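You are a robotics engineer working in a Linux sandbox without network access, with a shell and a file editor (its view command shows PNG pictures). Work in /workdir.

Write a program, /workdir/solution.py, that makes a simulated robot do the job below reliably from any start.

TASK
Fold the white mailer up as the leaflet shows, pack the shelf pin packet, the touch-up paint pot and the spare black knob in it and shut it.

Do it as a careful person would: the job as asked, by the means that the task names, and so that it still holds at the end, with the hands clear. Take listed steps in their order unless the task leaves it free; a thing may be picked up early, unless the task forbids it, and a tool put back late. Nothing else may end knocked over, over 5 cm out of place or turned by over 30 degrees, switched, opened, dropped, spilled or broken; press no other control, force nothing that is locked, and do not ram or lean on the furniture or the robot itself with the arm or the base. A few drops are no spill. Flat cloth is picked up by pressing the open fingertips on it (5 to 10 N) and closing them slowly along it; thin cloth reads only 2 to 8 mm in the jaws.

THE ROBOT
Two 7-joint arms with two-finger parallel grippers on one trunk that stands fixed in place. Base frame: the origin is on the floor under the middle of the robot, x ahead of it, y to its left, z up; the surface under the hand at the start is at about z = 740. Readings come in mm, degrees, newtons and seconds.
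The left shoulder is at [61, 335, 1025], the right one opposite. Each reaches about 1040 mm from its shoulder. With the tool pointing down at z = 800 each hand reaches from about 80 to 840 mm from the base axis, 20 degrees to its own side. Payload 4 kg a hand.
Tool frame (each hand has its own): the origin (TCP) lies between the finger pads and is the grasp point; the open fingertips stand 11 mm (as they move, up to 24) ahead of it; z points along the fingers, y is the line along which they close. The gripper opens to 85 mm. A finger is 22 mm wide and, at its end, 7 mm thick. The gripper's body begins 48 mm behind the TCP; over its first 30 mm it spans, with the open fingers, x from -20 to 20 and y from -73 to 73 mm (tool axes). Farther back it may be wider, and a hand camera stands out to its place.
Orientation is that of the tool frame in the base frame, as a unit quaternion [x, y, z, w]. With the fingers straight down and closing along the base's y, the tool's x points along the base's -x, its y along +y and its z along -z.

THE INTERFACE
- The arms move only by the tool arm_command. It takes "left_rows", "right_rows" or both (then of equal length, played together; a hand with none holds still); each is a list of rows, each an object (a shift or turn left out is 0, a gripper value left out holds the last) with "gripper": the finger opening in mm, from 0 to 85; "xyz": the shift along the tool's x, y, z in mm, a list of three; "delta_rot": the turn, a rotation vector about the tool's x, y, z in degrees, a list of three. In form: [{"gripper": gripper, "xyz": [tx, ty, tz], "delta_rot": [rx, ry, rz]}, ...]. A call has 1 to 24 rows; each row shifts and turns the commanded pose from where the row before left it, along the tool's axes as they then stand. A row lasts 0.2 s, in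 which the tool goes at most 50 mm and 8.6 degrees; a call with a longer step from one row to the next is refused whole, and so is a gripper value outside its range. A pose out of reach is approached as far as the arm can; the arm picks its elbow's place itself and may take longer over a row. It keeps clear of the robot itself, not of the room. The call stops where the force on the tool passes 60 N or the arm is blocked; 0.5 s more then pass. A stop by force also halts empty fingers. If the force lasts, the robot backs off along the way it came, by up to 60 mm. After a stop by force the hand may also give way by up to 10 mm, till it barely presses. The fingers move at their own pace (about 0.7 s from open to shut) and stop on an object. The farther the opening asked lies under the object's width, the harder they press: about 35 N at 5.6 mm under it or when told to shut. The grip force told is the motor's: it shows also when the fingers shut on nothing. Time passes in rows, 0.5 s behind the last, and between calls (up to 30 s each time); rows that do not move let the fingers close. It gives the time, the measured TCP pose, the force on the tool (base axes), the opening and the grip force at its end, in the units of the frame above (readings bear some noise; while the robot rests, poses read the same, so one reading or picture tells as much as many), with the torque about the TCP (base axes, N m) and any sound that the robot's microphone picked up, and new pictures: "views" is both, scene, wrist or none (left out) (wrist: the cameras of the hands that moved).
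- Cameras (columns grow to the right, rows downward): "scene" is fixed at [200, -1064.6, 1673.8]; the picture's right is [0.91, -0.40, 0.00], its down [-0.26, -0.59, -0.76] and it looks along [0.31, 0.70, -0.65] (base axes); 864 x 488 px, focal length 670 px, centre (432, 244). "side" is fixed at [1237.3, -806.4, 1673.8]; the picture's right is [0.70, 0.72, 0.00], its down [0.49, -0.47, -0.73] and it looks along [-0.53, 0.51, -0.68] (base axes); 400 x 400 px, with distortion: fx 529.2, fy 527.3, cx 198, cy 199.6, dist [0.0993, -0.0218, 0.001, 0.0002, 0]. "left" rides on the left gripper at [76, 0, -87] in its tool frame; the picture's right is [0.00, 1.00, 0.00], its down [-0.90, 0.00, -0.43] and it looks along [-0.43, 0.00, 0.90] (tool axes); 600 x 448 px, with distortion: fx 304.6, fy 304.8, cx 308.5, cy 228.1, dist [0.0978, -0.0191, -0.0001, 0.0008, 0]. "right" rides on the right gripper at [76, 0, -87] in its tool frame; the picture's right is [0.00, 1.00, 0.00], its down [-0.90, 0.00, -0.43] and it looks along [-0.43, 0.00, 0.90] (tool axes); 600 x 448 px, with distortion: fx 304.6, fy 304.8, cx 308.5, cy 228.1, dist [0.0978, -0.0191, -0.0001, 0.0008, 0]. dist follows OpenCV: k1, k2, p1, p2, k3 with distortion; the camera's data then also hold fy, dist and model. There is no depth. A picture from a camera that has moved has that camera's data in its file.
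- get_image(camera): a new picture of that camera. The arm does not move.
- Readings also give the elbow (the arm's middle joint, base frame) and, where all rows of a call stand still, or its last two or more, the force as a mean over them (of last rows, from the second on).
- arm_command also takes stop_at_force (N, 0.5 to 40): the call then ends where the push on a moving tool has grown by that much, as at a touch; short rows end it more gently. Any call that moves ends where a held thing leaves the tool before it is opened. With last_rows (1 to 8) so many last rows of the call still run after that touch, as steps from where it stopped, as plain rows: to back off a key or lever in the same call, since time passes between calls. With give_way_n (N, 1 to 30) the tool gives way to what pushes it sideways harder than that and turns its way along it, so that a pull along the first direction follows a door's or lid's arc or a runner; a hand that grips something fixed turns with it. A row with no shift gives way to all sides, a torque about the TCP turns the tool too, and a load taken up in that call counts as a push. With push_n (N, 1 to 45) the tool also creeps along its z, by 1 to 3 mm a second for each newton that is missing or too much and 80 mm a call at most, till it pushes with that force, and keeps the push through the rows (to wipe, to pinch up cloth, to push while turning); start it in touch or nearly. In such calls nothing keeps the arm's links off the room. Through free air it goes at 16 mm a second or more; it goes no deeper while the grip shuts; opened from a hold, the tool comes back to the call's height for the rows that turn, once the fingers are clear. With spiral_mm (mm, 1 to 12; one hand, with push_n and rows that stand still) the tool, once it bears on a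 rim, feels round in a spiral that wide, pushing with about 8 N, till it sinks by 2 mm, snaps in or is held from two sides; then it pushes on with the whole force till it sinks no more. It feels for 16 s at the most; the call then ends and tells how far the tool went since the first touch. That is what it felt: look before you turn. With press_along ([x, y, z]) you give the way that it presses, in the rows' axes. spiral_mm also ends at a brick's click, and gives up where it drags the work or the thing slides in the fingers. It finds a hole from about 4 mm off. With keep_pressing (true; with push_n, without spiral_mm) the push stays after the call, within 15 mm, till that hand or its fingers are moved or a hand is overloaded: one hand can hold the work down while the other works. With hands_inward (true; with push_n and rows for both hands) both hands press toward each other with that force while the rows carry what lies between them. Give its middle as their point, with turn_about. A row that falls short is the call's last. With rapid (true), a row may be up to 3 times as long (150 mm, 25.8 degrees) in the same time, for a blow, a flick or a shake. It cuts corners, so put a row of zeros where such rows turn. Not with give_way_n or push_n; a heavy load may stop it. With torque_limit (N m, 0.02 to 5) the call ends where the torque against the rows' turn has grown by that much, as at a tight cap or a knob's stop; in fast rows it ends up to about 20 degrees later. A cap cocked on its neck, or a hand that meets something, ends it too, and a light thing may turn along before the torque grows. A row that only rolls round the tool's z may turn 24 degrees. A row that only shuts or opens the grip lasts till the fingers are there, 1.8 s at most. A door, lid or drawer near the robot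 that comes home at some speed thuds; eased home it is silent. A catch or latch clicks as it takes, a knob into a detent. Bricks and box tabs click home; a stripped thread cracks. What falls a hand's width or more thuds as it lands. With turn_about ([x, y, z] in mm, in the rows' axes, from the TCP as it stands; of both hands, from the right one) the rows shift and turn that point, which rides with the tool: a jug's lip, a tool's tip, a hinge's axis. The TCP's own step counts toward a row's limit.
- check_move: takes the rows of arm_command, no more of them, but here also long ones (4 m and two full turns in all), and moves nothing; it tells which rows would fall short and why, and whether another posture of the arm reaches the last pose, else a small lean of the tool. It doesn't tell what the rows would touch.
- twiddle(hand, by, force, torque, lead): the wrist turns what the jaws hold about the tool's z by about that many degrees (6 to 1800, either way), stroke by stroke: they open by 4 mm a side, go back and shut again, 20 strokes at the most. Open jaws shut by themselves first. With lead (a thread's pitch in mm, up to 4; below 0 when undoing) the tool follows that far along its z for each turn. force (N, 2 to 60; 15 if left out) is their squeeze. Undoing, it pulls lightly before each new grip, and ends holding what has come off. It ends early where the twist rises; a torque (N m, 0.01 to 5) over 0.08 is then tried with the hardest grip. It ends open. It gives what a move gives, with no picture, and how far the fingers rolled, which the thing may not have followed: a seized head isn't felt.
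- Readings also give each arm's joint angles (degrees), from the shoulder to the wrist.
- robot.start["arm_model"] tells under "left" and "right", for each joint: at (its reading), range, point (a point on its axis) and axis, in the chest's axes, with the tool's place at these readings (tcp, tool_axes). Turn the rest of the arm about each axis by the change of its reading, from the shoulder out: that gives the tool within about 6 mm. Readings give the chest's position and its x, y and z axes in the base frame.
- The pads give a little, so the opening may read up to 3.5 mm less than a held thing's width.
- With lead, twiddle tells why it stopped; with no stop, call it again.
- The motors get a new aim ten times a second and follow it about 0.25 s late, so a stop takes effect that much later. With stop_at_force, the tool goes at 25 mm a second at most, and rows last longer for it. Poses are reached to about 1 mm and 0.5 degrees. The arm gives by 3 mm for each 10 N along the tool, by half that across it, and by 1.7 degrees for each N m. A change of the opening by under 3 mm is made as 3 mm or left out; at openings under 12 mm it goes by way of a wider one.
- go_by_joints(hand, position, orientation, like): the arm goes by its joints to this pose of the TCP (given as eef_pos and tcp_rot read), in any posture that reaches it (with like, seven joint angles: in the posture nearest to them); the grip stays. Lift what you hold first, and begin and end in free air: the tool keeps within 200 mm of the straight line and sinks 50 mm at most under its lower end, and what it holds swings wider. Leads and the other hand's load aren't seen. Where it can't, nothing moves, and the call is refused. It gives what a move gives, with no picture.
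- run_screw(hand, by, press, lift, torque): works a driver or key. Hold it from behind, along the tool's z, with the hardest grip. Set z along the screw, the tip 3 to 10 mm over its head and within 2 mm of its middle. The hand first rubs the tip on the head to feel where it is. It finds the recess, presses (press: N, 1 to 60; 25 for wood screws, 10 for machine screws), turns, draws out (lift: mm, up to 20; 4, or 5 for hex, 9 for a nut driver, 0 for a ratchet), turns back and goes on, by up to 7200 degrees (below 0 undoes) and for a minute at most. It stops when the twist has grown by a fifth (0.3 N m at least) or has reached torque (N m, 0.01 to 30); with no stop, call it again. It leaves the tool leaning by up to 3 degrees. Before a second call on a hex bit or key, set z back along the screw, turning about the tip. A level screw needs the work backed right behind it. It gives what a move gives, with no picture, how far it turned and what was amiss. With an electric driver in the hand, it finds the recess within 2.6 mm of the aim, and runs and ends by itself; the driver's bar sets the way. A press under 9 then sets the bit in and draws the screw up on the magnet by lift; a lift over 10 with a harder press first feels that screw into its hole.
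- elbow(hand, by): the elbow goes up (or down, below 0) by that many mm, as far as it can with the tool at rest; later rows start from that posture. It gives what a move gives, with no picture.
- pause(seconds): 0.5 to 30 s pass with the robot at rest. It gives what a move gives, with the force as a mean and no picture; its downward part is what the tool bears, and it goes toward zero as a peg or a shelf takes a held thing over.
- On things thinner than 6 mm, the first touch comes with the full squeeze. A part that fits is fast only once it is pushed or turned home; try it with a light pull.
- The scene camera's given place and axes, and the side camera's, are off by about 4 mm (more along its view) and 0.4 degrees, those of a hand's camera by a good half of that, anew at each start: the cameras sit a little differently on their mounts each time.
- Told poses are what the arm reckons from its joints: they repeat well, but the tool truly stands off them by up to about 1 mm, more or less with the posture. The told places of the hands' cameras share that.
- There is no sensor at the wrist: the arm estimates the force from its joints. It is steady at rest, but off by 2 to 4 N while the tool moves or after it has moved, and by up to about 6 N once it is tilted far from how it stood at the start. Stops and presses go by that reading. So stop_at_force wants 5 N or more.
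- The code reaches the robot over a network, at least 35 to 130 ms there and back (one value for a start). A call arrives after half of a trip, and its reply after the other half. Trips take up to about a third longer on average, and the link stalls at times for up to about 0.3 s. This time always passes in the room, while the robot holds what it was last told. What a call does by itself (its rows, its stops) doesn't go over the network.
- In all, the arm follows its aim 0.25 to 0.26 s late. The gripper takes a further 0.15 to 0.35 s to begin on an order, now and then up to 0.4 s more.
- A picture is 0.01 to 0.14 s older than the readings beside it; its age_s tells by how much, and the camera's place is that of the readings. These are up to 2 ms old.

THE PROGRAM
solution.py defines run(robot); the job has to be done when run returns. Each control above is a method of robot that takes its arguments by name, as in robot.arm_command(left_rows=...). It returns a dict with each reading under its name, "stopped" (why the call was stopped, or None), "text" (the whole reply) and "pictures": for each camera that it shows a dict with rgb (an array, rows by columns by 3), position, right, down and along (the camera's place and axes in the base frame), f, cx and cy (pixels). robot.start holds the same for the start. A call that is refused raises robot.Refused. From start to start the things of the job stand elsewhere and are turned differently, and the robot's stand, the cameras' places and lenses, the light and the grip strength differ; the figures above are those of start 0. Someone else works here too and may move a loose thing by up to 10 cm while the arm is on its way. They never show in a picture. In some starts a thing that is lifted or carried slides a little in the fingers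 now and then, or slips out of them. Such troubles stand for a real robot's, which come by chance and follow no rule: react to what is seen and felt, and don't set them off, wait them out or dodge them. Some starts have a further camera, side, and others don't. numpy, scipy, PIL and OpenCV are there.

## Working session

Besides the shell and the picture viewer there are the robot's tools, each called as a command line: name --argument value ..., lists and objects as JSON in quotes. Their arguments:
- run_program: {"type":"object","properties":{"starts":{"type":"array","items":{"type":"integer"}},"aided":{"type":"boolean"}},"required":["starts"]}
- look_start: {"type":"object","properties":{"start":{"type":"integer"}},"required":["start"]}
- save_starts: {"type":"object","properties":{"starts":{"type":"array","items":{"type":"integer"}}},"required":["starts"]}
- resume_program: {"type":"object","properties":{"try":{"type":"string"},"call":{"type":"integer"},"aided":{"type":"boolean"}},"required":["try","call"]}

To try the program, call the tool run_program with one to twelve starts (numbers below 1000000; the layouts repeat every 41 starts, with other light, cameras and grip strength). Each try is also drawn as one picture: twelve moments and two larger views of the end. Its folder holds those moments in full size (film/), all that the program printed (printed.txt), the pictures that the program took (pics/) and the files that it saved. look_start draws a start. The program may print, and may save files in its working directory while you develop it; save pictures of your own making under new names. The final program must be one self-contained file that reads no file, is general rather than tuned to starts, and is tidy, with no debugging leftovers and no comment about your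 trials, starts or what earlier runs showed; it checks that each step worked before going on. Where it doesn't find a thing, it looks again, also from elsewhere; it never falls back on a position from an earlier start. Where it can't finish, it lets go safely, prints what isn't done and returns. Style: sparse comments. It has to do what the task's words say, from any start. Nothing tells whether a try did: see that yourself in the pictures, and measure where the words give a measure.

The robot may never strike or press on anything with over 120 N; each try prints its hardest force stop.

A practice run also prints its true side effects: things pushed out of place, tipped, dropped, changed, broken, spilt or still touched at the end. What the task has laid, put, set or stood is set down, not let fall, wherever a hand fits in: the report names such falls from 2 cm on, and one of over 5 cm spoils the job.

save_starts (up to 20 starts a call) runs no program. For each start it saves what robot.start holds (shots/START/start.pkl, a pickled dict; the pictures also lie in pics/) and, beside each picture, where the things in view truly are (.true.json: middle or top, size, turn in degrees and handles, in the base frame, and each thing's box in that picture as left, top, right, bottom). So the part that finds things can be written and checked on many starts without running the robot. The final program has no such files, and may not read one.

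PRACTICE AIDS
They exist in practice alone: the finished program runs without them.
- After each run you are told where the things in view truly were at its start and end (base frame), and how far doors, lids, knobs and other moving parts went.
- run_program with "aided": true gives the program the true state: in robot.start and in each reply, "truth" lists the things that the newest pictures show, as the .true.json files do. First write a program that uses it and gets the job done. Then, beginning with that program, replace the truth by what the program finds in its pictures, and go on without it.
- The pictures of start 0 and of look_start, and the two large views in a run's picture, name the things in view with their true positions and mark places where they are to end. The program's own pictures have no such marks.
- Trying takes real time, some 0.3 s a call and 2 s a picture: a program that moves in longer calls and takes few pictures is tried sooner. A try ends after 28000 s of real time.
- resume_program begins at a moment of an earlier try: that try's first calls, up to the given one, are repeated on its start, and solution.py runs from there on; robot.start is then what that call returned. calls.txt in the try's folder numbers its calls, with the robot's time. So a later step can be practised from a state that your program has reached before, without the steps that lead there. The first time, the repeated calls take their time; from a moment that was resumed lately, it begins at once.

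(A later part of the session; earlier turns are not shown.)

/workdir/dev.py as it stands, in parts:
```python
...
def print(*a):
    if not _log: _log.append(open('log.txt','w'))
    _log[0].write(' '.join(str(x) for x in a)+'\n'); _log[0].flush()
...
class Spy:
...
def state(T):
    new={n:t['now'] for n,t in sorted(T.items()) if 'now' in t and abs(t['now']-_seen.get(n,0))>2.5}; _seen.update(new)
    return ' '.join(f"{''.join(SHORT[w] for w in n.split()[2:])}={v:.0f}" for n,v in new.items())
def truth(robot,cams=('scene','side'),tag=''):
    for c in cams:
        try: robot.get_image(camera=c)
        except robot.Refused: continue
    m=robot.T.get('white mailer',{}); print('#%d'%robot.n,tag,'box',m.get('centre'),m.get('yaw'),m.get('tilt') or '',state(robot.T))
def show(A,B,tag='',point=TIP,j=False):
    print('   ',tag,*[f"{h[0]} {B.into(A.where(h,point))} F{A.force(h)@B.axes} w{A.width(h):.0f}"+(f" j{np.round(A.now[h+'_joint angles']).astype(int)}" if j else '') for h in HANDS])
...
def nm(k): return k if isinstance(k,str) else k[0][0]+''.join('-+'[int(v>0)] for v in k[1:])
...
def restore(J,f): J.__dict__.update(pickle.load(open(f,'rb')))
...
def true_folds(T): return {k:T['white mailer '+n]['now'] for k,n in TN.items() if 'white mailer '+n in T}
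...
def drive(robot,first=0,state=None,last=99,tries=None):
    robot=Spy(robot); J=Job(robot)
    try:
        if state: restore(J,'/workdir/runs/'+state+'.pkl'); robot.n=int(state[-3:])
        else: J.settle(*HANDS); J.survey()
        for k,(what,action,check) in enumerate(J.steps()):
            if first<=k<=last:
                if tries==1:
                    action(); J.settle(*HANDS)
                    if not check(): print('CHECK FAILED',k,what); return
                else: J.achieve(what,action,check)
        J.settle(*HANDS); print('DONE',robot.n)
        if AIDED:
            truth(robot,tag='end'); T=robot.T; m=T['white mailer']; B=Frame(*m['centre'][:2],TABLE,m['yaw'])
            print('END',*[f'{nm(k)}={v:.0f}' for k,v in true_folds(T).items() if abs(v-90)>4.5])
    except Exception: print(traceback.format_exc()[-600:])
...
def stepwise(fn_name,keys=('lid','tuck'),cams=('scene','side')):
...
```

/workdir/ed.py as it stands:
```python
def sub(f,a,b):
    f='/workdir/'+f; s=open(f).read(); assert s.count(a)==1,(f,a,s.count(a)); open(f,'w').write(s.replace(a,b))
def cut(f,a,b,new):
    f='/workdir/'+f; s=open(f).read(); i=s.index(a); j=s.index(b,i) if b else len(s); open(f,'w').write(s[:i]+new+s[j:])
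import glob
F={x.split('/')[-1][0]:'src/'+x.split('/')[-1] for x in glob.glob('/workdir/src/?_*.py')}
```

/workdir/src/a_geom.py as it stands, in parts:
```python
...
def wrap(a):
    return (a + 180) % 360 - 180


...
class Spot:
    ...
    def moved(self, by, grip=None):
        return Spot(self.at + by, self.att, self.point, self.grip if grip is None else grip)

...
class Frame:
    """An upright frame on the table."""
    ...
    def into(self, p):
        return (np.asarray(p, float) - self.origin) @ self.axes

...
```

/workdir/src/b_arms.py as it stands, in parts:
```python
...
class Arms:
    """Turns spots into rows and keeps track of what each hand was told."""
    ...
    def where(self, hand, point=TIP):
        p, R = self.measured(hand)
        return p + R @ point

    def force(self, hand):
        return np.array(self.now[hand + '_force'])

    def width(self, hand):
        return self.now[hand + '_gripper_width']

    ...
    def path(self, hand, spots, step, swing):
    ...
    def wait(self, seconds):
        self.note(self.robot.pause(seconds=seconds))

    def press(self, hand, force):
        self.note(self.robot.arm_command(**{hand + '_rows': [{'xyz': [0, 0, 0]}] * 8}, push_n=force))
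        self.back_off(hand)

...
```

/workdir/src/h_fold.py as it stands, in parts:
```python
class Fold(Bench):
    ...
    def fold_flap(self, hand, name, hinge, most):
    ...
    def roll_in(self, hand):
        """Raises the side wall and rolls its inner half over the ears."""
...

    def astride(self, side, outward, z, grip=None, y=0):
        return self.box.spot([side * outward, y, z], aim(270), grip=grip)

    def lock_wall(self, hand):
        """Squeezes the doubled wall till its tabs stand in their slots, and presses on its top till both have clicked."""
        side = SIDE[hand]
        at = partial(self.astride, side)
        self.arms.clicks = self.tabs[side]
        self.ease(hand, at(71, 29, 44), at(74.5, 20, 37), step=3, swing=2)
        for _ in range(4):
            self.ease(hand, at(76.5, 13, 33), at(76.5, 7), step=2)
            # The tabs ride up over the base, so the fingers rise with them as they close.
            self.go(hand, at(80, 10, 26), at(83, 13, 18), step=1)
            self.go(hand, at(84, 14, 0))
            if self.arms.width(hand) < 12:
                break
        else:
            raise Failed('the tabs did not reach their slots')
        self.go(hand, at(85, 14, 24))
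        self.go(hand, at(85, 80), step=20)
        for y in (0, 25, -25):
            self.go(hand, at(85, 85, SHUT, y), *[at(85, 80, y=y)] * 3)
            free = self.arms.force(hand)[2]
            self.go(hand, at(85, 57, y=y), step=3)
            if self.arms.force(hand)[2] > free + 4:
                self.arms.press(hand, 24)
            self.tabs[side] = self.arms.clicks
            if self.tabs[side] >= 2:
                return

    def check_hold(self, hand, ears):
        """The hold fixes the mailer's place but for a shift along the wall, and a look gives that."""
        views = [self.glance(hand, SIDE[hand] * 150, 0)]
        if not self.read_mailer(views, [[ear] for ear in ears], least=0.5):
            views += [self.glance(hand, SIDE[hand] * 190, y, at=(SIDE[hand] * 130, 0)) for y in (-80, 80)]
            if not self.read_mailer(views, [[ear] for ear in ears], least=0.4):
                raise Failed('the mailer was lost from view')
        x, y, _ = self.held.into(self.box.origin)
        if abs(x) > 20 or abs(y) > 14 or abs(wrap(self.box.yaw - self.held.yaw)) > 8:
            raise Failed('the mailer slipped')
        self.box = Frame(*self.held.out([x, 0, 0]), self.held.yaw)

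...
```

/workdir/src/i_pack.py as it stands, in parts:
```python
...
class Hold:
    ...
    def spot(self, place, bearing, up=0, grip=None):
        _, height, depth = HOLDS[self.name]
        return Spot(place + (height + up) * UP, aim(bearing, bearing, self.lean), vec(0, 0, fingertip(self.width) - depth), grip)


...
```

```bash
cd /workdir; ./S
```

```text
== 085_start1 drags 2 changed [0, 2797, 0, 1894, 0, 1075]
   J#23 look/travel right [ 381. -307. 1060.] [ 30.  10. -17.] [-109   23 -124  112   16   63   10]
While trying to pack the paint pot: the paint pot is not between the fingers
While trying to pack the black knob: stopped in row 5 (left hand): the held thing left the tool; the commanded pose is now the measured one
DONE 495
END tuck=0 t+=81 i+=98 w+=95
== 085_start2 drags 0 changed [0, 2841, 1906, 1234]
#395 stands 470,-78,-180 q0.82 lid=52 | err [-1.   2.9  0.4] bw=91 lid=52 tuck=52
#402 stands 470,-78,-180 q0.99 lid=52 | err [-0.8  2.8  0.2] 
DONE 431
END tuck=52 t+=81 i+=98
== 085_start4 drags 4 changed [0, 2852, 1829, 1115]
#131 stands 553,-117,-180 q1.00 back=8 | err [-0.3 -0.1 -0.5] Lfe=-20
DONE 483
END tuck=-0 t+=81 i+=98 w-=95
== 085_start6 drags 4 changed []
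#134 stands 503,-11,180 q0.98 back=7 | err [ 0.4  0.4 -0.1] 
#317 is_locked 493,-254,91 q0.85 o+=25 | err [0.5 0.5 0.6] Rbe=92
#330 side NOT FOUND 496,-256,90 q0.29 | err [-1.  1.  0.] 
#337 side 494,-208,89 q0.42 | err [-3.5 49.1 -1.3] 
While trying to lock the side wall on the left: the mailer slipped
#347 is_locked NOT FOUND 494,-208,89 q0.46 o+=52 | err [-3.5 49.1 -1.3] Row=5
#354 is_locked 493,-212,89 q0.47 o+=50 | err [-4.1 45.3 -0.7] 
#367 side NOT FOUND 496,-256,90 q0.38 | err [-3. 44.  0.] 
#374 side NOT FOUND 496,-256,90 q0.32 | err [-3. 44.  0.] 
While trying to lock the side wall on the left: the mailer was lost from view
#384 is_locked NOT FOUND 496,-256,90 q0.55 o+=52 | err [-3. 44.  0.] Rwt=65
#391 is_locked 492,-257,88 q0.72 o+=55 | err [-7.4 42.6 -1.9] 
#404 side NOT FOUND 492,-256,90 q0.34 | err [ 0. 41.  0.] 
#411 side 490,-259,90 q0.45 | err [-1.9 37.7 -0.2] 
While trying to lock the side wall on the left: the card is not between the fingers
#427 is_locked NOT FOUND 492,-259,90 q0.55 o+=52 | err [ 0.  37.7  0. ] 
#434 is_locked 483,-251,87 q0.70 o+=52 | err [-8.9 45.9 -2.7] 
#447 side NOT FOUND 492,-256,90 q0.35 | err [-2. 43.  0.] 
#454 side NOT FOUND 492,-256,90 q0.39 | err [-2. 43.  0.] 
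While trying to lock the side wall on the left: the mailer was lost from view
#464 is_locked NOT FOUND 492,-256,90 q0.52 o+=52 | err [-2. 43.  0.] 
#471 is_locked 486,-244,88 q0.71 o+=65 | err [-7.5 55.5 -1.8] 
Traceback (most recent call last):
  File "/workdir/dev.py", line 98, in drive
    else: J.achieve(what,action,check)
          ~~~~~~~~~^^^^^^^^^^^^^^^^^^^
  File "/workdir/src/k_job.py", line 77, in achieve
    raise Failed(f'five tries to {what} did not hold')
dev.Failed: five tries to lock the side wall on the left did not hold
== 085_start9 drags 4 changed []
   lag #195 side/let_go left [16.2  4.7 20.2] 4 [ -2  73 -67  77  49  41  30]
#204 is_locked NOT FOUND 504,-169,90 q0.00 o-=90 | err [ -66.   85. -180.] bw=84 Lbe=90 Lfe=90 Liw=105 Low=90 Lwt=76
#212 is_locked NOT FOUND 504,-169,90 q0.29 o-=90 | err [  92. -196.    0.] 
Traceback (most recent call last):
  File "/workdir/dev.py", line 98, in drive
    else: J.achieve(what,action,check)
          ~~~~~~~~~^^^^^^^^^^^^^^^^^^^
  File "/workdir/src/k_job.py", line 75, in achieve
    if check():
       ~~~~~^^
  File "/workdir/src/k_job.py", line 29, in is_locked
    self.inspect(hand, wall)
    ~~~~~~~~~~~~^^^^^^^^^^^^
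  File "/workdir/src/g_bench.py", line 134, in inspect
    raise Failed('the mailer was not found again')
dev.Failed: the mailer was not found again
== 085_start10 drags 4 changed [0, 2982, 1912, 1293]
#124 stands NOT FOUND 597,-73,-179 q0.65 back=87 | err [ -7.  -12.6  -2.9] bw=96 fw=74 Lbe=-38 Lfe=-19 Rbe=-38
DONE 447
END tuck=-0 w+=96
== 085_start15 drags 6 changed []
#207 is_locked 548,-163,90 q0.92 o-=10 | err [-1.6  1.3  0.3] bw=81 Lbe=91 Low=4
#259 is_locked 545,-164,90 q0.97 o-=10 | err [-1.7  1.9 -0.1] Lfe=90
#314 is_locked 542,-168,90 q0.90 o-=35 | err [-2.3  1.  -0.3] bw=84 Lbe=97 Llidwing=-3
#328 side NOT FOUND 540,-168,90 q0.49 | err [0. 1. 0.] 
#337 side 540,-188,90 q0.47 | err [  0.  -19.4   0. ] 
While trying to lock the side wall on the right: the mailer slipped
#346 is_locked 538,-170,90 q0.87 o-=35 | err [-2.2 -0.6 -0.3] Low=7
#360 side NOT FOUND 540,-172,90 q0.49 | err [-5.  0.  0.] 
#369 side 544,-180,90 q0.63 | err [-0.6 -7.6 -0.2] 
#402 is_locked 544,-167,90 q0.86 o-=35 | err [-1.3  5.2  0.3] bw=76 Liw=33
Traceback (most recent call last):
  File "/workdir/dev.py", line 98, in drive
    else: J.achieve(what,action,check)
          ~~~~~~~~~^^^^^^^^^^^^^^^^^^^
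  File "/workdir/src/k_job.py", line 77, in achieve
    raise Failed(f'five tries to {what} did not hold')
dev.Failed: five tries to lock the side wall on the right did not hold
== 085_start22 drags 5 changed []
#211 is_locked NOT FOUND 480,-179,90 q0.00 o-=90 | err [ -68.   84. -180.] bw=85 Lbe=90 Liw=117 Low=90 Lwt=63
#218 is_locked NOT FOUND 480,-179,90 q0.23 o-=90 | err [ -13.  -26. -180.] 
Traceback (most recent call last):
  File "/workdir/dev.py", line 98, in drive
    else: J.achieve(what,action,check)
          ~~~~~~~~~^^^^^^^^^^^^^^^^^^^
  File "/workdir/src/k_job.py", line 75, in achieve
    if check():
       ~~~~~^^
  File "/workdir/src/k_job.py", line 29, in is_locked
    self.inspect(hand, wall)
    ~~~~~~~~~~~~^^^^^^^^^^^^
  File "/workdir/src/g_bench.py", line 134, in inspect
    raise Failed('the mailer was not found again')
dev.Failed: the mailer was not found again
```

```bash
cd /workdir && tail -22 runs/085_start9/log.txt | head -10; sed -n 160,198p runs/085_start9/calls.txt | tr '\n' ';'; echo; grep -n "" runs/085_start22/log.txt | sed -n 8,16p; ls runs/085_start9/state* runs/085_start22/state*| tr '\n' ' '
```

```text
#60 lay_out 500,-99,180 q0.99 | err [ 2.2 -0.3  0.5] 
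#85 stands 502,-87,-180 q1.00 front=88 | err [ 1.7 -1.9  0.1] fw=89 Lfe=-22 Rfe=-22
#123 stands 504,-68,-180 q0.96 back=89 | err [-0.2 -0.5  0.5] bw=88 Lbe=-13 Rbe=-13
#138 side 501,-169,90 q0.99 e--=-23 e-+=-14 | err [ 0.1 -1.7  0.2] bw=82
#158 side 501,-169,90 q0.94 e--=92 e-+=92 | err [ 0.1 -1.   0.1] bw=79 Lbe=92 Lfe=92
   lag #195 side/let_go left [16.2  4.7 20.2] 4 [ -2  73 -67  77  49  41  30]
#204 is_locked NOT FOUND 504,-169,90 q0.00 o-=90 | err [ -66.   85. -180.] bw=84 Lbe=90 Lfe=90 Liw=105 Low=90 Lwt=76
#212 is_locked NOT FOUND 504,-169,90 q0.29 o-=90 | err [  92. -196.    0.] 
Traceback (most recent call last):
  File "/workdir/dev.py", line 98, in drive
160 428.6 s arm_command;161 429.8 s arm_command;162 431.4 s arm_command;163 433.2 s arm_command;164 435.6 s arm_command;165 436.7 s arm_command;166 439.5 s arm_command;167 444.1 s arm_command;168 445.4 s arm_command;169 446.6 s arm_command;170 448.4 s arm_command;171 450.5 s arm_command;172 455.9 s arm_command;173 461.3 s arm_command;174 462.7 s arm_command;175 466.7 s arm_command;176 468.7 s arm_command;177 470.7 s arm_command;178 475.0 s arm_command;179 475.8 s arm_command;180 477.9 s arm_command;181 479.1 s arm_command;182 480.6 s arm_command;183 481.9 s arm_command;184 484.6 s arm_command;185 486.8 s arm_command;186 488.6 s arm_command;187 490.2 s arm_command;188 492.4 s arm_command;189 494.6 s arm_command;190 496.4 s arm_command;191 498.0 s arm_command;192 500.2 s arm_command;193 502.6 s arm_command;194 504.4 s arm_command;195 507.9 s arm_command;196 510.9 s arm_command;197 512.7 s arm_command;198 516.3 s go_by_joints;
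8:#93 stands 504,-126,177 q1.00 front=89 | err [-0.4  0.8 -0.1] fw=89 Lfe=-21 Rfe=-21
9:#130 stands 508,-120,177 q0.94 back=91 | err [ 1.4  0.6 -0.5] bw=90 Lbe=-21 Rbe=-21
10:#145 side 481,-179,90 q0.99 e--=-22 e-+=-22 | err [0.2 0.8 0.1] bw=85
11:#165 side 481,-179,90 q1.00 e--=92 e-+=92 | err [0.1 1.  0.1] bw=79 Lbe=95 Lfe=91
12:#211 is_locked NOT FOUND 480,-179,90 q0.00 o-=90 | err [ -68.   84. -180.] bw=85 Lbe=90 Liw=117 Low=90 Lwt=63
13:#218 is_locked NOT FOUND 480,-179,90 q0.23 o-=90 | err [ -13.  -26. -180.] 
14:Traceback (most recent call last):
15:  File "/workdir/dev.py", line 98, in drive
16:    else: J.achieve(what,action,check)
runs/085_start22/state_016.pkl runs/085_start22/state_028.pkl runs/085_start22/state_032.pkl runs/085_start22/state_044.pkl runs/085_start22/state_056.pkl runs/085_start22/state_067.pkl runs/085_start22/state_093.pkl runs/085_start22/state_130.pkl runs/085_start22/state_145.pkl runs/085_start22/state_165.pkl runs/085_start22/state_211.pkl runs/085_start22/state_218.pkl runs/085_start9/state_016.pkl runs/085_start9/state_027.pkl runs/085_start9/state_038.pkl runs/085_start9/state_050.pkl runs/085_start9/state_060.pkl runs/085_start9/state_085.pkl runs/085_start9/state_123.pkl runs/085_start9/state_138.pkl runs/085_start9/state_158.pkl runs/085_start9/state_204.pkl runs/085_start9/state_212.pkl 
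```

View /workdir/runs/085_start9/film.png

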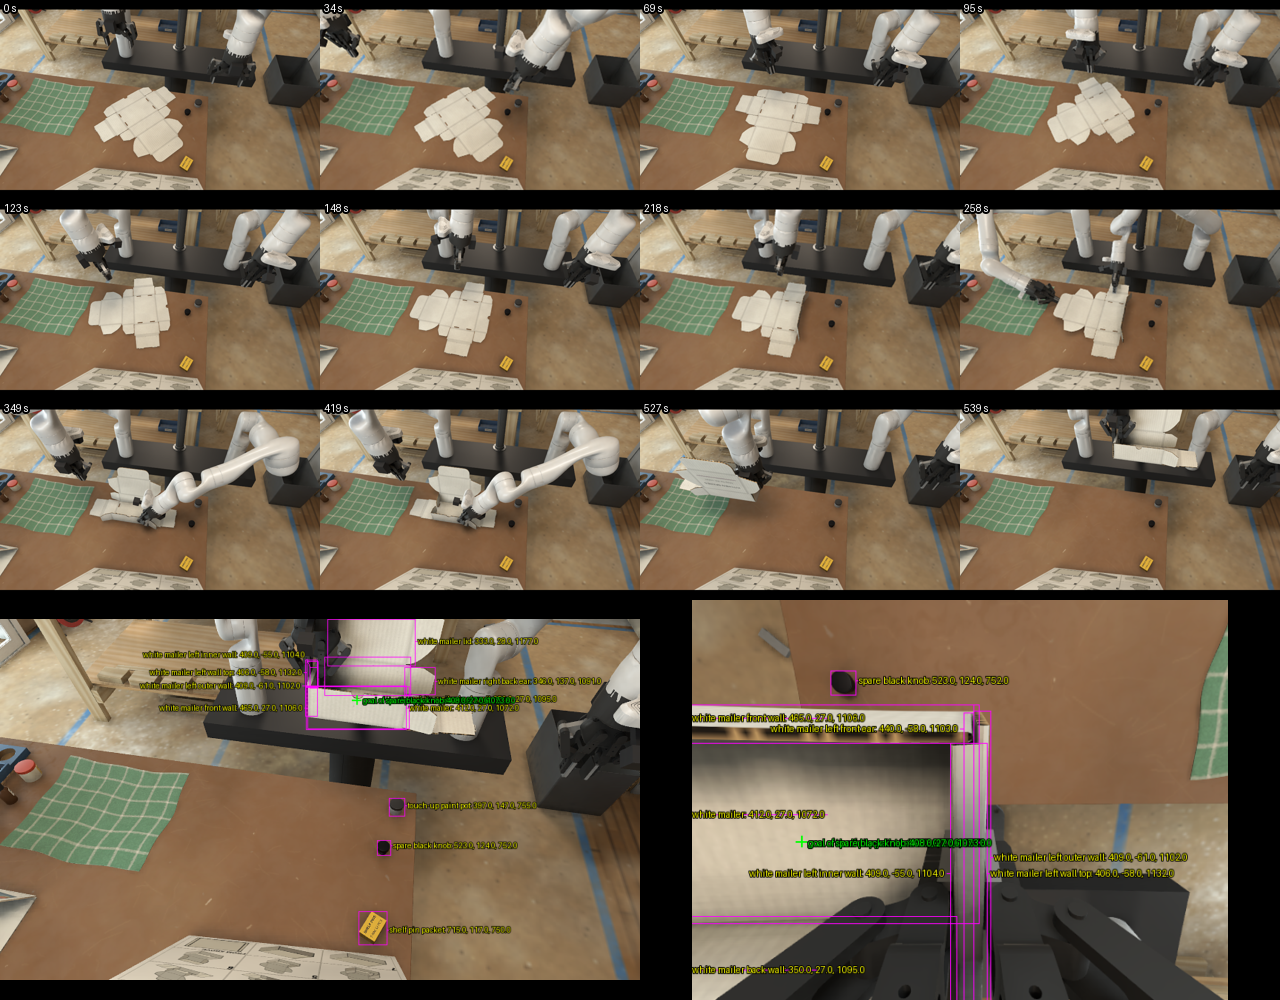

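```bash
cd /workdir && cat >> dev.py <<'E'
def trace2(fns,keys,cams=('scene','side'),pics=False):
    """state after every move inside these functions"""
    m0=Arms.move
    def _t(self,ways,*a,**k):
        st=[x for x in traceback.extract_stack() if '/src/' in x.filename and x.name in fns]
        try: return m0(self,ways,*a,**k)
        finally:
            if st:
                R=self.robot
                for c in cams:
                    try: R.get_image(camera=c)
                    except R.Refused: pass
                f=true_folds(R.T); B=JOB[0].box; m=R.T['white mailer']
                print(' T#%d'%R.n,st[-1].name[:6],st[-1].lineno,*[f'{h[0]}{B.into(self.where(h))} F{(self.force(h)@B.axes).round().astype(int)} w{self.width(h):.1f}' for h in ways],'box',B.into(m['centre']).round().astype(int),'%.0f'%wrap(m['yaw']-B.yaw),m.get('tilt') or '',*[f'{nm(k)}={f[k]:.0f}' for k in keys if k in f])
    Arms.move=_t
JOB=[]
def wall(s): return [('outer',s),('top',s),('inner',s),('ear',s,-1),('ear',s,1),'back']
def part(robot,state,fn):
    robot=Spy(robot); J=Job(robot); JOB.append(J); restore(J,'/workdir/runs/'+state+'.pkl'); robot.n=int(state[-3:])
    try: fn(J)
    except Exception: print(traceback.format_exc()[-400:])
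E
./R - <<'E'
from ed import *
sub('dev.py',"robot=Spy(robot); J=Job(robot)\n    try:\n        if state","robot=Spy(robot); J=Job(robot); JOB.append(J)\n    try:\n        if state")
E
cat > solution.py <<'E'
import sys; sys.path.insert(0,'/workdir'); import dev
def run(robot):
    dev.AIDED=1; dev.trace2(('roll_in','lock_wall'),dev.wall(-1))
    def f(J):
        J.box=J.held; J.roll_in('right'); J.lock_wall('right')
    dev.part(robot,'085_start9/state_158',f)
E
```

```text
(no output)
```

resume_program --try "085_start9" --call 158 --aided true

```text
start 9: the program ran to its end; ended at 483 s after 78 calls; force stops 0; side effects: spares box front is still touched; picture: runs/086_start9/film.png
truly, at the start (base frame, mm): white mailer middle [491.0, -149.0, 741.0], turned -42.0 degrees; shelf pin packet middle [715.0, 117.0, 750.0], turned 156.0 degrees; white mailer inside top [494.0, -146.0, 743.0], turned -42.0 degrees; touch-up paint pot middle [397.0, 147.0, 755.0], turned -122.0 degrees; spare black knob middle [460.0, 99.0, 752.0], turned 7.0 degrees; white mailer front wall middle [433.0, -212.0, 741.0], turned to 0.0 degrees (shut 90.0, open 0.0); white mailer left lid wing middle [534.0, 44.0, 741.0], turned to 0.0 degrees (shut 90.0, open 0.0); white mailer left front ear middle [353.0, -137.0, 741.0], turned to -0.0 degrees (shut 90.0, open 0.0); white mailer right front ear middle [515.0, -286.0, 741.0], turned to -0.0 degrees (shut 90.0, open 0.0); white mailer left outer wall middle [404.0, -69.0, 741.0], turned to -0.0 degrees (shut 90.0, open 0.0); white mailer left back ear middle [467.0, -13.0, 741.0], turned to 0.0 degrees (shut 90.0, open 0.0); white mailer left wall top middle [380.0, -47.0, 741.0], turned to -0.0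 degrees (shut 90.0, open 0.0); white mailer tuck flap middle [661.0, 36.0, 741.0], turned to -0.0 degrees (shut 90.0, open 0.0); white mailer right outer wall middle [578.0, -229.0, 741.0], turned to -0.0 degrees (shut 90.0, open 0.0); white mailer back wall middle [549.0, -86.0, 741.0], turned to -0.0 degrees (shut 90.0, open 0.0); white mailer left inner wall middle [356.0, -25.0, 741.0], turned to 0.0 degrees (shut 90.0, open 0.0)
truly, at the end (base frame, mm): white mailer middle [505.0, -167.0, 743.0], turned 90.0 degrees; shelf pin packet middle [715.0, 117.0, 750.0], turned 156.0 degrees; white mailer inside top [501.0, -167.0, 744.0], turned 90.0 degrees; touch-up paint pot middle [397.0, 147.0, 755.0], turned -122.0 degrees; spare black knob middle [523.0, 124.0, 752.0], turned 12.0 degrees; white mailer right front ear middle [570.0, -59.0, 771.0], turned to -21.3 degrees (shut 90.0, open 0.0); white mailer left wall top middle [504.0, -252.0, 802.0], turned to 92.7 degrees (shut 90.0, open 0.0); white mailer front wall middle [561.0, -167.0, 772.0], turned to 89.6 degrees (shut 90.0, open 0.0); white mailer left lid wing middle [442.0, -265.0, 857.0], turned to -1.7 degrees (shut 90.0, open 0.0); white mailer left inner wall middle [504.0, -248.0, 772.0], turned to 86.6 degrees (shut 90.0, open 0.0); white mailer left outer wall middle [504.0, -255.0, 773.0], turned to 89.5 degrees (shut 90.0, open 0.0); white mailer left back ear middle [472.0, -252.0, 771.0], turned to 89.5 degrees (shut 90.0, open 0.0); white mailer left front ear middle [536.0, -252.0, 772.0], turned to 89.5 degrees (shut 90.0, open 0.0); white mailer right outer wall middle [504.0, -49.0, 743.0], turned to 0.6 degrees (shut 90.0, open 0.0); white mailer lid middle [443.0, -167.0, 856.0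], turned to -0.8 degrees (shut 90.0, open 0.0); white mailer right wall top middle [504.0, -16.0, 743.0], turned to 1.2 degrees (shut 90.0, open 0.0)
truly, parts that move: white mailer front wall turns from 90 (shut) to 0 (open) degrees: 0 at the start, 0 to 150.3 on the way, 89.6 at the end; white mailer left lid wing turns from 90 (shut) to 0 (open) degrees: 0 at the start, -15.5 to 0.8 on the way, -1.7 at the end; white mailer left front ear turns from 90 (shut) to 0 (open) degrees: -0 at the start, -42.5 to 156.8 on the way, 89.5 at the end; white mailer right front ear turns from 90 (shut) to 0 (open) degrees: -0 at the start, -42.5 to 0.1 on the way, -21.3 at the end; white mailer left outer wall turns from 90 (shut) to 0 (open) degrees: -0 at the start, -0.1 to 90.5 on the way, 89.5 at the end; white mailer left back ear turns from 90 (shut) to 0 (open) degrees: 0 at the start, -52.6 to 158.3 on the way, 89.5 at the end; white mailer left wall top turns from 90 (shut) to 0 (open) degrees: -0 at the start, -0 to 98.8 on the way, 92.7 at the end; white mailer tuck flap turns from 90 (shut) to 0 (open) degrees: -0 at the start, -0 to 3.4 on the way, 0.7 at the end
```

```bash
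cd /workdir && ./L | cut -c1-200
```

```text
 T#160 roll_i 243 box [-3  4  2] 0  e--=93 e-+=93 back=82
 T#164 roll_i 243 r[-199.3   65.5  222.6] F[0 0 0] w80.0 box [-3  4  2] 0  e--=93 e-+=93 back=82
 T#167 roll_i 243 r[-139.8   66.1  162. ] F[ 2  2 -1] w80.0 box [-3  4  2] 0  e--=93 e-+=93 back=82
 T#170 roll_i 243 r[-100.3   65.9  121.9] F[ 0  0 -1] w80.0 box [-3  4  2] 0  e--=93 e-+=93 back=82
 T#173 roll_i 243 r[-100.7   66.   121.6] F[ 0  1 -2] w2.8 box [-3  3  2] 0  e--=93 e-+=93 back=88
 T#176 roll_i 243 r[-100.3   72.6  121.5] F[4 1 0] w2.8 box [-3  3  2] 0  e--=93 e-+=93 back=88
 T#179 roll_i 243 r[-100.8   69.6  122.3] F[2 0 0] w30.0 box [-3  4  2] 0  e--=93 e-+=93 back=86
 T#182 roll_i 243 r[-199.9   65.4  222.5] F[ 2  0 -1] w30.0 box [-3  4  2] 0  e--=93 e-+=93 back=86
 T#184 roll_i 245 box [-3  4  2] 0  e--=93 e-+=93 back=86
 T#187 roll_i 245 r[-249.9    1.3  106. ] F[ 2  3 -2] w4.0 box [-3  4  2] 0  i-=0 e--=93 e-+=93 back=86
 T#190 roll_i 246 l[ 47.2 -56.   47.1] F[0 0 1] w2.8 box [-2  0 21] 0 9 t-=-0 i-=0 e--=93 e-+=93 back=85
 T#193 roll_i 247 r[-244.5    1.5   18.3] F[ 0  3 -1] w4.0 box [-2  0 21] 0 9 o-=0 t-=-0 i-=0 e--=93 e-+=93 back=85
 T#196 roll_i 248 r[-197.7    1.1   18.4] F[ 0  1 -2] w4.0 box [-2  0 21] 0 9 o-=2 t-=1 i-=1 e--=93 e-+=93 back=85
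 T#199 roll_i 249 l[ 42.  -56.7  32.3] F[1 0 1] w2.8 box [-3  0  3] 0 1 o-=15 t-=8 i-=7 e--=93 e-+=93 back=85
 T#204 roll_i 250 r[-74.8   0.4  69.1] F[-2  2  0] w52.5 box [-2  0  2] 0 1 o-=90 t-=50 i-=13 e--=93 e-+=93 back=85
 T#207 roll_i 255 r[-72.9   0.5  35.3] F[ 1 -1  2] w52.5 box [-3  1  2] 0  o-=90 t-=97 i-=20 e--=93 e-+=93 back=86
 T#210 lock_w 265 r[-75.1   0.8  20.5] F[ 2 -1  2] w37.2 box [-3  0  2] 0  o-=90 t-=99 i-=45 e--=92 e-+=93 back=86
 T#213 lock_w 267 r[-77.    0.7   7.1] F[1 0 0] w33.2 box [-3  0  2] 0  o-=90 t-=99 i-=56 e--=92 e-+=92 back=87
 T#216 lock_w 269 r[-83.7   0.8  12.1] F[-2  2 -4] w20.0 box [-3  0  4] 0 1 o-=89 t-=79 i-=89 e--=89 e-+=89 back=86
 T#219 lock_w 270 r[-86.6   0.9  12.9] F[-2  2 -2] w9.2 box [-1  0  4] -1 1 o-=90 t-=71 i-=109 e--=90 e-+=90 back=86
 T#222 lock_w 275 r[-85.8   1.4  13.6] F[2 2 1] w24.5 box [-3  0  2] 0 1 o-=90 t-=80 i-=99 e--=90 e-+=90 back=86
 T#225 lock_w 276 r[-85.1   1.2  80.3] F[ 1 -1 -3] w24.5 box [-3  0  2] 0 1 o-=90 t-=80 i-=99 e--=90 e-+=90 back=86
   note #226 lock_wall ['heard: click, click']
 T#228 lock_w 278 r[-85.7   0.7  80. ] F[2 0 0] w4.8 box [-3  0  2] 0 1 o-=90 t-=80 i-=99 e--=90 e-+=90 back=86
 T#231 lock_w 280 r[-85.8   0.1  62.4] F[ 0  4 10] w4.8 box [-3  0  2] 0  o-=90 t-=80 i-=99 e--=90 e-+=90 back=88
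 T#236 lock_w 282 r[-84.6  -0.1  93.5] F[ 0  0 -2] w4.0 box [-3 -1  3] 0 1 o-=90 t-=93 i-=87 e--=90 e-+=90 back=88
```

```bash
cd /workdir && cat > solution.py <<'E'
import sys; sys.path.insert(0,'/workdir'); import dev
def run(robot):
    def f(J):
        J.box=J.held; A=J.arms; dev.show(A,J.box); dev.truth(J.robot,('scene','side','right','left'))
        A.wait(2); dev.truth(J.robot,('right',))
    dev.part(robot,'085_start9/state_158',f)
E
```

```text
(no output)
```

resume_program --try "085_start9" --call 182 --aided true

```text
start 9: the program ran to its end; ended at 473 s after 6 calls; force stops 0; side effects: spares box front is still touched; picture: runs/087_start9/film.png
truly, at the start (base frame, mm): white mailer middle [491.0, -149.0, 741.0], turned -42.0 degrees; shelf pin packet middle [715.0, 117.0, 750.0], turned 156.0 degrees; white mailer inside top [494.0, -146.0, 743.0], turned -42.0 degrees; touch-up paint pot middle [397.0, 147.0, 755.0], turned -122.0 degrees; spare black knob middle [460.0, 99.0, 752.0], turned 7.0 degrees; white mailer front wall middle [433.0, -212.0, 741.0], turned to 0.0 degrees (shut 90.0, open 0.0); white mailer left lid wing middle [534.0, 44.0, 741.0], turned to 0.0 degrees (shut 90.0, open 0.0); white mailer left front ear middle [353.0, -137.0, 741.0], turned to -0.0 degrees (shut 90.0, open 0.0); white mailer right front ear middle [515.0, -286.0, 741.0], turned to -0.0 degrees (shut 90.0, open 0.0); white mailer left outer wall middle [404.0, -69.0, 741.0], turned to -0.0 degrees (shut 90.0, open 0.0); white mailer left back ear middle [467.0, -13.0, 741.0], turned to 0.0 degrees (shut 90.0, open 0.0); white mailer left wall top middle [380.0, -47.0, 741.0], turned to -0.0 degrees (shut 90.0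, open 0.0); white mailer tuck flap middle [661.0, 36.0, 741.0], turned to -0.0 degrees (shut 90.0, open 0.0); white mailer right outer wall middle [578.0, -229.0, 741.0], turned to -0.0 degrees (shut 90.0, open 0.0); white mailer back wall middle [549.0, -86.0, 741.0], turned to -0.0 degrees (shut 90.0, open 0.0); white mailer left inner wall middle [356.0, -25.0, 741.0], turned to 0.0 degrees (shut 90.0, open 0.0)
truly, at the end (base frame, mm): white mailer middle [504.0, -165.0, 742.0], turned 90.0 degrees; shelf pin packet middle [715.0, 117.0, 750.0], turned 156.0 degrees; white mailer inside top [500.0, -165.0, 743.0], turned 90.0 degrees; touch-up paint pot middle [397.0, 147.0, 755.0], turned -122.0 degrees; spare black knob middle [523.0, 124.0, 752.0], turned 12.0 degrees; white mailer left wall top middle [504.0, -250.0, 801.0], turned to 77.9 degrees (shut 90.0, open 0.0); white mailer right front ear middle [570.0, -57.0, 770.0], turned to -21.4 degrees (shut 90.0, open 0.0); white mailer front wall middle [560.0, -165.0, 771.0], turned to 90.6 degrees (shut 90.0, open 0.0); white mailer left lid wing middle [437.0, -264.0, 856.0], turned to -1.5 degrees (shut 90.0, open 0.0); white mailer left inner wall middle [504.0, -247.0, 773.0], turned to 101.3 degrees (shut 90.0, open 0.0); white mailer left outer wall middle [504.0, -254.0, 771.0], turned to 89.6 degrees (shut 90.0, open 0.0); white mailer left back ear middle [470.0, -250.0, 772.0], turned to 89.5 degrees (shut 90.0, open 0.0); white mailer left front ear middle [535.0, -250.0, 769.0], turned to 89.5 degrees (shut 90.0, open 0.0); white mailer right outer wall middle [505.0, -47.0, 743.0], turned to 0.8 degrees (shut 90.0, open 0.0); white mailer lid middle [438.0, -165.0, 855.0], turned to -0.7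 degrees (shut 90.0, open 0.0); white mailer right wall top middle [505.0, -14.0, 743.0], turned to 1.2 degrees (shut 90.0, open 0.0)
truly, parts that move: white mailer front wall turns from 90 (shut) to 0 (open) degrees: 0 at the start, 0 to 91.2 on the way, 90.6 at the end; white mailer left lid wing turns from 90 (shut) to 0 (open) degrees: 0 at the start, -15.1 to 0.6 on the way, -1.5 at the end; white mailer left front ear turns from 90 (shut) to 0 (open) degrees: -0 at the start, -0 to 92.8 on the way, 89.5 at the end; white mailer right front ear turns from 90 (shut) to 0 (open) degrees: -0 at the start, -21.4 to -0 on the way, -21.4 at the end; white mailer left outer wall turns from 90 (shut) to 0 (open) degrees: -0 at the start, -0 to 90.5 on the way, 89.6 at the end; white mailer left back ear turns from 90 (shut) to 0 (open) degrees: 0 at the start, 0 to 93 on the way, 89.5 at the end; white mailer left wall top turns from 90 (shut) to 0 (open) degrees: -0 at the start, -0 to 98.2 on the way, 77.9 at the end; white mailer tuck flap turns from 90 (shut) to 0 (open) degrees: -0 at the start, -0 to 0.8 on the way, 0.8 at the end
```

```bash
cd /workdir && ./L | cut -c1-300; ./M -c 2 -s 1 'runs/087*/pics/*right.png' 'runs/087*/pics/*left.png'
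```

```text
     l [ 43.5 -56.4  31.5] F[0.4 0.8 0.4] w3 r [-90.3  -0.2  81.4] F[ 1.9 -0.3 -1.2] w24
#162  box [504.0, -165.0, 742.0] 90.0  fw=91 Lbe=90 Lfe=90 Liw=102 Low=90 Lwt=77 Rfe=-21
#164  box [504.0, -165.0, 742.0] 90.0  
3 (1200, 896)
```

View /workdir/tmp/m.png

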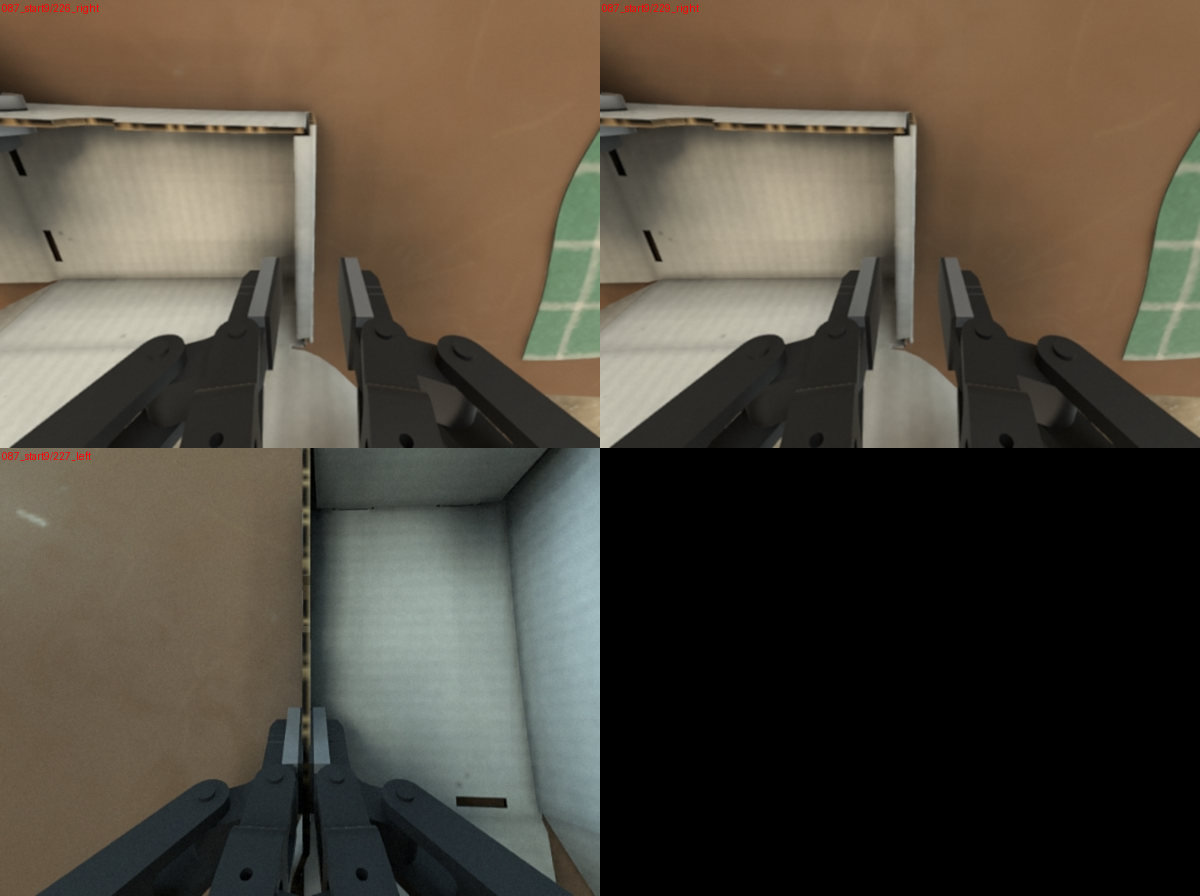

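```bash
cd /workdir && ./R - <<'E'
from ed import *
cut(F['h'],"        for y in (0, 25, -25):","    def check_hold","""        # Turned across the wall, the fingertips cannot miss its inner half or get astride it.
        for y in (-12, -30, -20):
            over = self.box.spot([side * 82, y, 80], aim(270 + 38 * side), grip=SHUT)
            self.go(hand, over.moved(5 * UP), over, over)
            free = self.arms.force(hand)[2]
            self.go(hand, over.moved(-23 * UP), step=3)
            if self.arms.force(hand)[2] > free + 4:
                self.arms.press(hand, 24)
            self.tabs[side] = self.arms.clicks
            if self.tabs[side] >= 2:
                return

""")
sub(F['h'],"""    def astride(self, side, outward, z, grip=None, y=0):
        return self.box.spot([side * outward, y, z], aim(270), grip=grip)""","""    def astride(self, side, outward, z, grip=None):
        return self.box.spot([side * outward, 0, z], aim(270), grip=grip)""")
sub('dev.py',"def part(robot","def held(J):\n    x=J.held.into(J.box.origin)[0]; J.box=Frame(*J.held.out([x,0,0]),J.held.yaw)\ndef part(robot")
E
sed -n 9,14p runs/085_start15/log.txt;  sed -n 9,18p runs/085_start6/log.txt
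```

```text
#95 stands 594,-64,-180 q0.93 front=88 | err [-0.9 -0.7  0.1] fw=89 Rfe=-21
#134 stands 598,-54,-179 q0.95 back=91 | err [-1.  -1.3 -0.3] bw=90 Lbe=-24 Lfe=-21 Rbe=-24
#149 side 551,-164,91 q0.98 e--=-21 e-+=-24 | err [0.6 0.4 0.5] bw=85
#169 side 551,-164,90 q0.97 e--=92 e-+=92 | err [0.7 0.3 0.5] bw=78 Lbe=97 Lfe=72
#207 is_locked 548,-163,90 q0.92 o-=10 | err [-1.6  1.3  0.3] bw=81 Lbe=91 Low=4
#221 side 548,-164,90 q0.86 e--=90 e-+=90 | err [ 0.5  0.6 -0.2] 
#134 stands 503,-11,180 q0.98 back=7 | err [ 0.4  0.4 -0.1] 
#175 stands 506,-1,-179 q0.91 back=92 | err [-0.4 -0.2  0.3] bw=93 fw=79 Lbe=-28 Rbe=-28
#190 side 490,-149,90 q1.00 e--=-0 e-+=-28 | err [-1.  -0.1  0.1] bw=85 fw=90
#210 side 490,-149,90 q0.99 e--=92 e-+=92 | err [-1.6 -0.2  0. ] bw=81 Lbe=93 Lfe=90
   note #235 side/lock_wall ['heard: click, click']
#248 is_locked 489,-148,90 q0.86 o-=90 | err [-2.3  0.  -0.5] bw=88 Liw=86 Low=90 Lwt=93
#261 side 492,-255,90 q0.91 e+-=-1 e++=5 | err [ 0.2 -0.1 -0.3] Lbe=90
#279 side 492,-256,90 q0.93 e+-=92 e++=92 | err [ 0.2 -0.8 -0.2] Rbe=100 Rfe=73
#317 is_locked 493,-254,91 q0.85 o+=25 | err [0.5 0.5 0.6] Rbe=92
#330 side NOT FOUND 496,-256,90 q0.29 | err [-1.  1.  0.] 
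```

```bash
cd /workdir && cat pv.py; cat tmp/t12.py; sed -n 149,207p runs/085_start15/calls.txt | awk '{printf "%s:%.1f ",$1,$2-p; p=$2}'
```

```text
import sys; sys.path.insert(0,'/workdir')
import dev
from dev import *
import builtins; print=builtins.print
import pickle,glob
from PIL import Image
class FA(Arms):
    def __init__(s,now): s.now=now
def load(d):
    err={h:np.zeros(6) for h in HANDS}; V=[];T={}
    for h,r,now in pickle.load(open(d+'/views.pkl','rb')):
        V.append(View(h,r['pictures'][h],FA(now),err,None))
        t=r.get('truth'); t=t['things'] if isinstance(t,dict) else t
        for x in t or []: T[x['name']]=x
    return V,T,err
def read(f):
    D=pickle.load(open(f,'rb'))
    for v in D['views']: v.rgb=v.rgb.astype(np.float32); v.rate(D['table'])
    return D
def save(ims,cols,name='tmp/m.png'):
    ims=[np.clip(i*255,0,255).astype(np.uint8) if i.dtype!=np.uint8 else i for i in ims]
    ims=[np.dstack([i]*3) if i.ndim==2 else i for i in ims]
    h=max(i.shape[0] for i in ims); w=max(i.shape[1] for i in ims)
    M=np.zeros((h*((len(ims)+cols-1)//cols),w*min(cols,len(ims)),3),np.uint8)
    for k,i in enumerate(ims): M[k//cols*h:k//cols*h+i.shape[0],k%cols*w:k%cols*w+i.shape[1]]=i
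    Image.fromarray(M).save(name)
from pv import *
ims=[]
for f in sys.argv[1:]:
    D=read('runs/'+f+'.pkl'); V=D['views']; doubt=[[p] if not isinstance(p,list) else p for p in D['panels']]
    B,F,q=locate_mailer(V,D['box'],D['folds'],doubt,120,40); m=D['T']['white mailer']; Tb=Frame(*m['centre'][:2],TABLE,m['yaw'])
    for v in V:
        im=np.ascontiguousarray(np.clip(cv2.resize(v.rgb,None,fx=2,fy=2)*230,0,255).astype(np.uint8))
        for fr,fo,col in ((Tb,{**F,**true_folds(D['T'])},(0,0,255)),(B,F,(255,0,0))):
            pts,px,n=silhouette(v,fr,fo)
            for p,ok in zip(px,v.read(v.plain,px+5*n)>.99): cv2.circle(im,tuple(int(c) for c in p*2+.5),1,col if ok else (0,255,0),-1)
        c=np.clip(v.project(B.origin)*2,(260,200),(940,690)).astype(int); ims.append(im[c[1]-200:c[1]+200,c[0]-260:c[0]+260])
save(ims,3)
149:344.9 150:5.6 151:4.2 152:1.2 153:5.3 154:1.2 155:7.5 156:2.9 157:1.2 158:3.6 159:2.0 160:5.3 161:1.9 162:7.6 163:2.9 164:1.2 165:6.1 166:5.3 167:1.0 168:0.1 169:0.1 170:5.6 171:4.3 172:1.9 173:1.6 174:1.9 175:2.4 176:2.2 177:2.7 178:4.4 179:1.3 180:1.2 181:1.5 182:1.4 183:5.3 184:5.4 185:1.3 186:4.0 187:1.9 188:2.0 189:3.3 190:1.3 191:1.2 192:1.4 193:1.3 194:2.2 195:1.3 196:2.2 197:1.5 198:2.2 199:1.6 200:2.3 201:1.9 202:2.9 203:3.1 204:3.0 205:1.0 206:0.1 207:0.1 
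```

```bash
cd /workdir && ./R tmp/t12.py 085_start15/read_169 085_start6/read_279 085_start9/read_158; cat > solution.py <<'E'
import sys; sys.path.insert(0,'/workdir'); import dev
def run(robot):
    dev.AIDED=1; dev.stepwise('fold_flap',[('ear',-1,-1),('ear',-1,1)],cams=('scene','side'))
    def f(J):
        dev.held(J)
        ear=('ear',-1,-1); J.fold_flap('right', ear, dev.vec(-85, -58, 18), 160)
        dev.truth(J.robot,('scene','side','left'))
    dev.part(robot,'085_start15/state_149',f)
E
```

```text
(no output)
```

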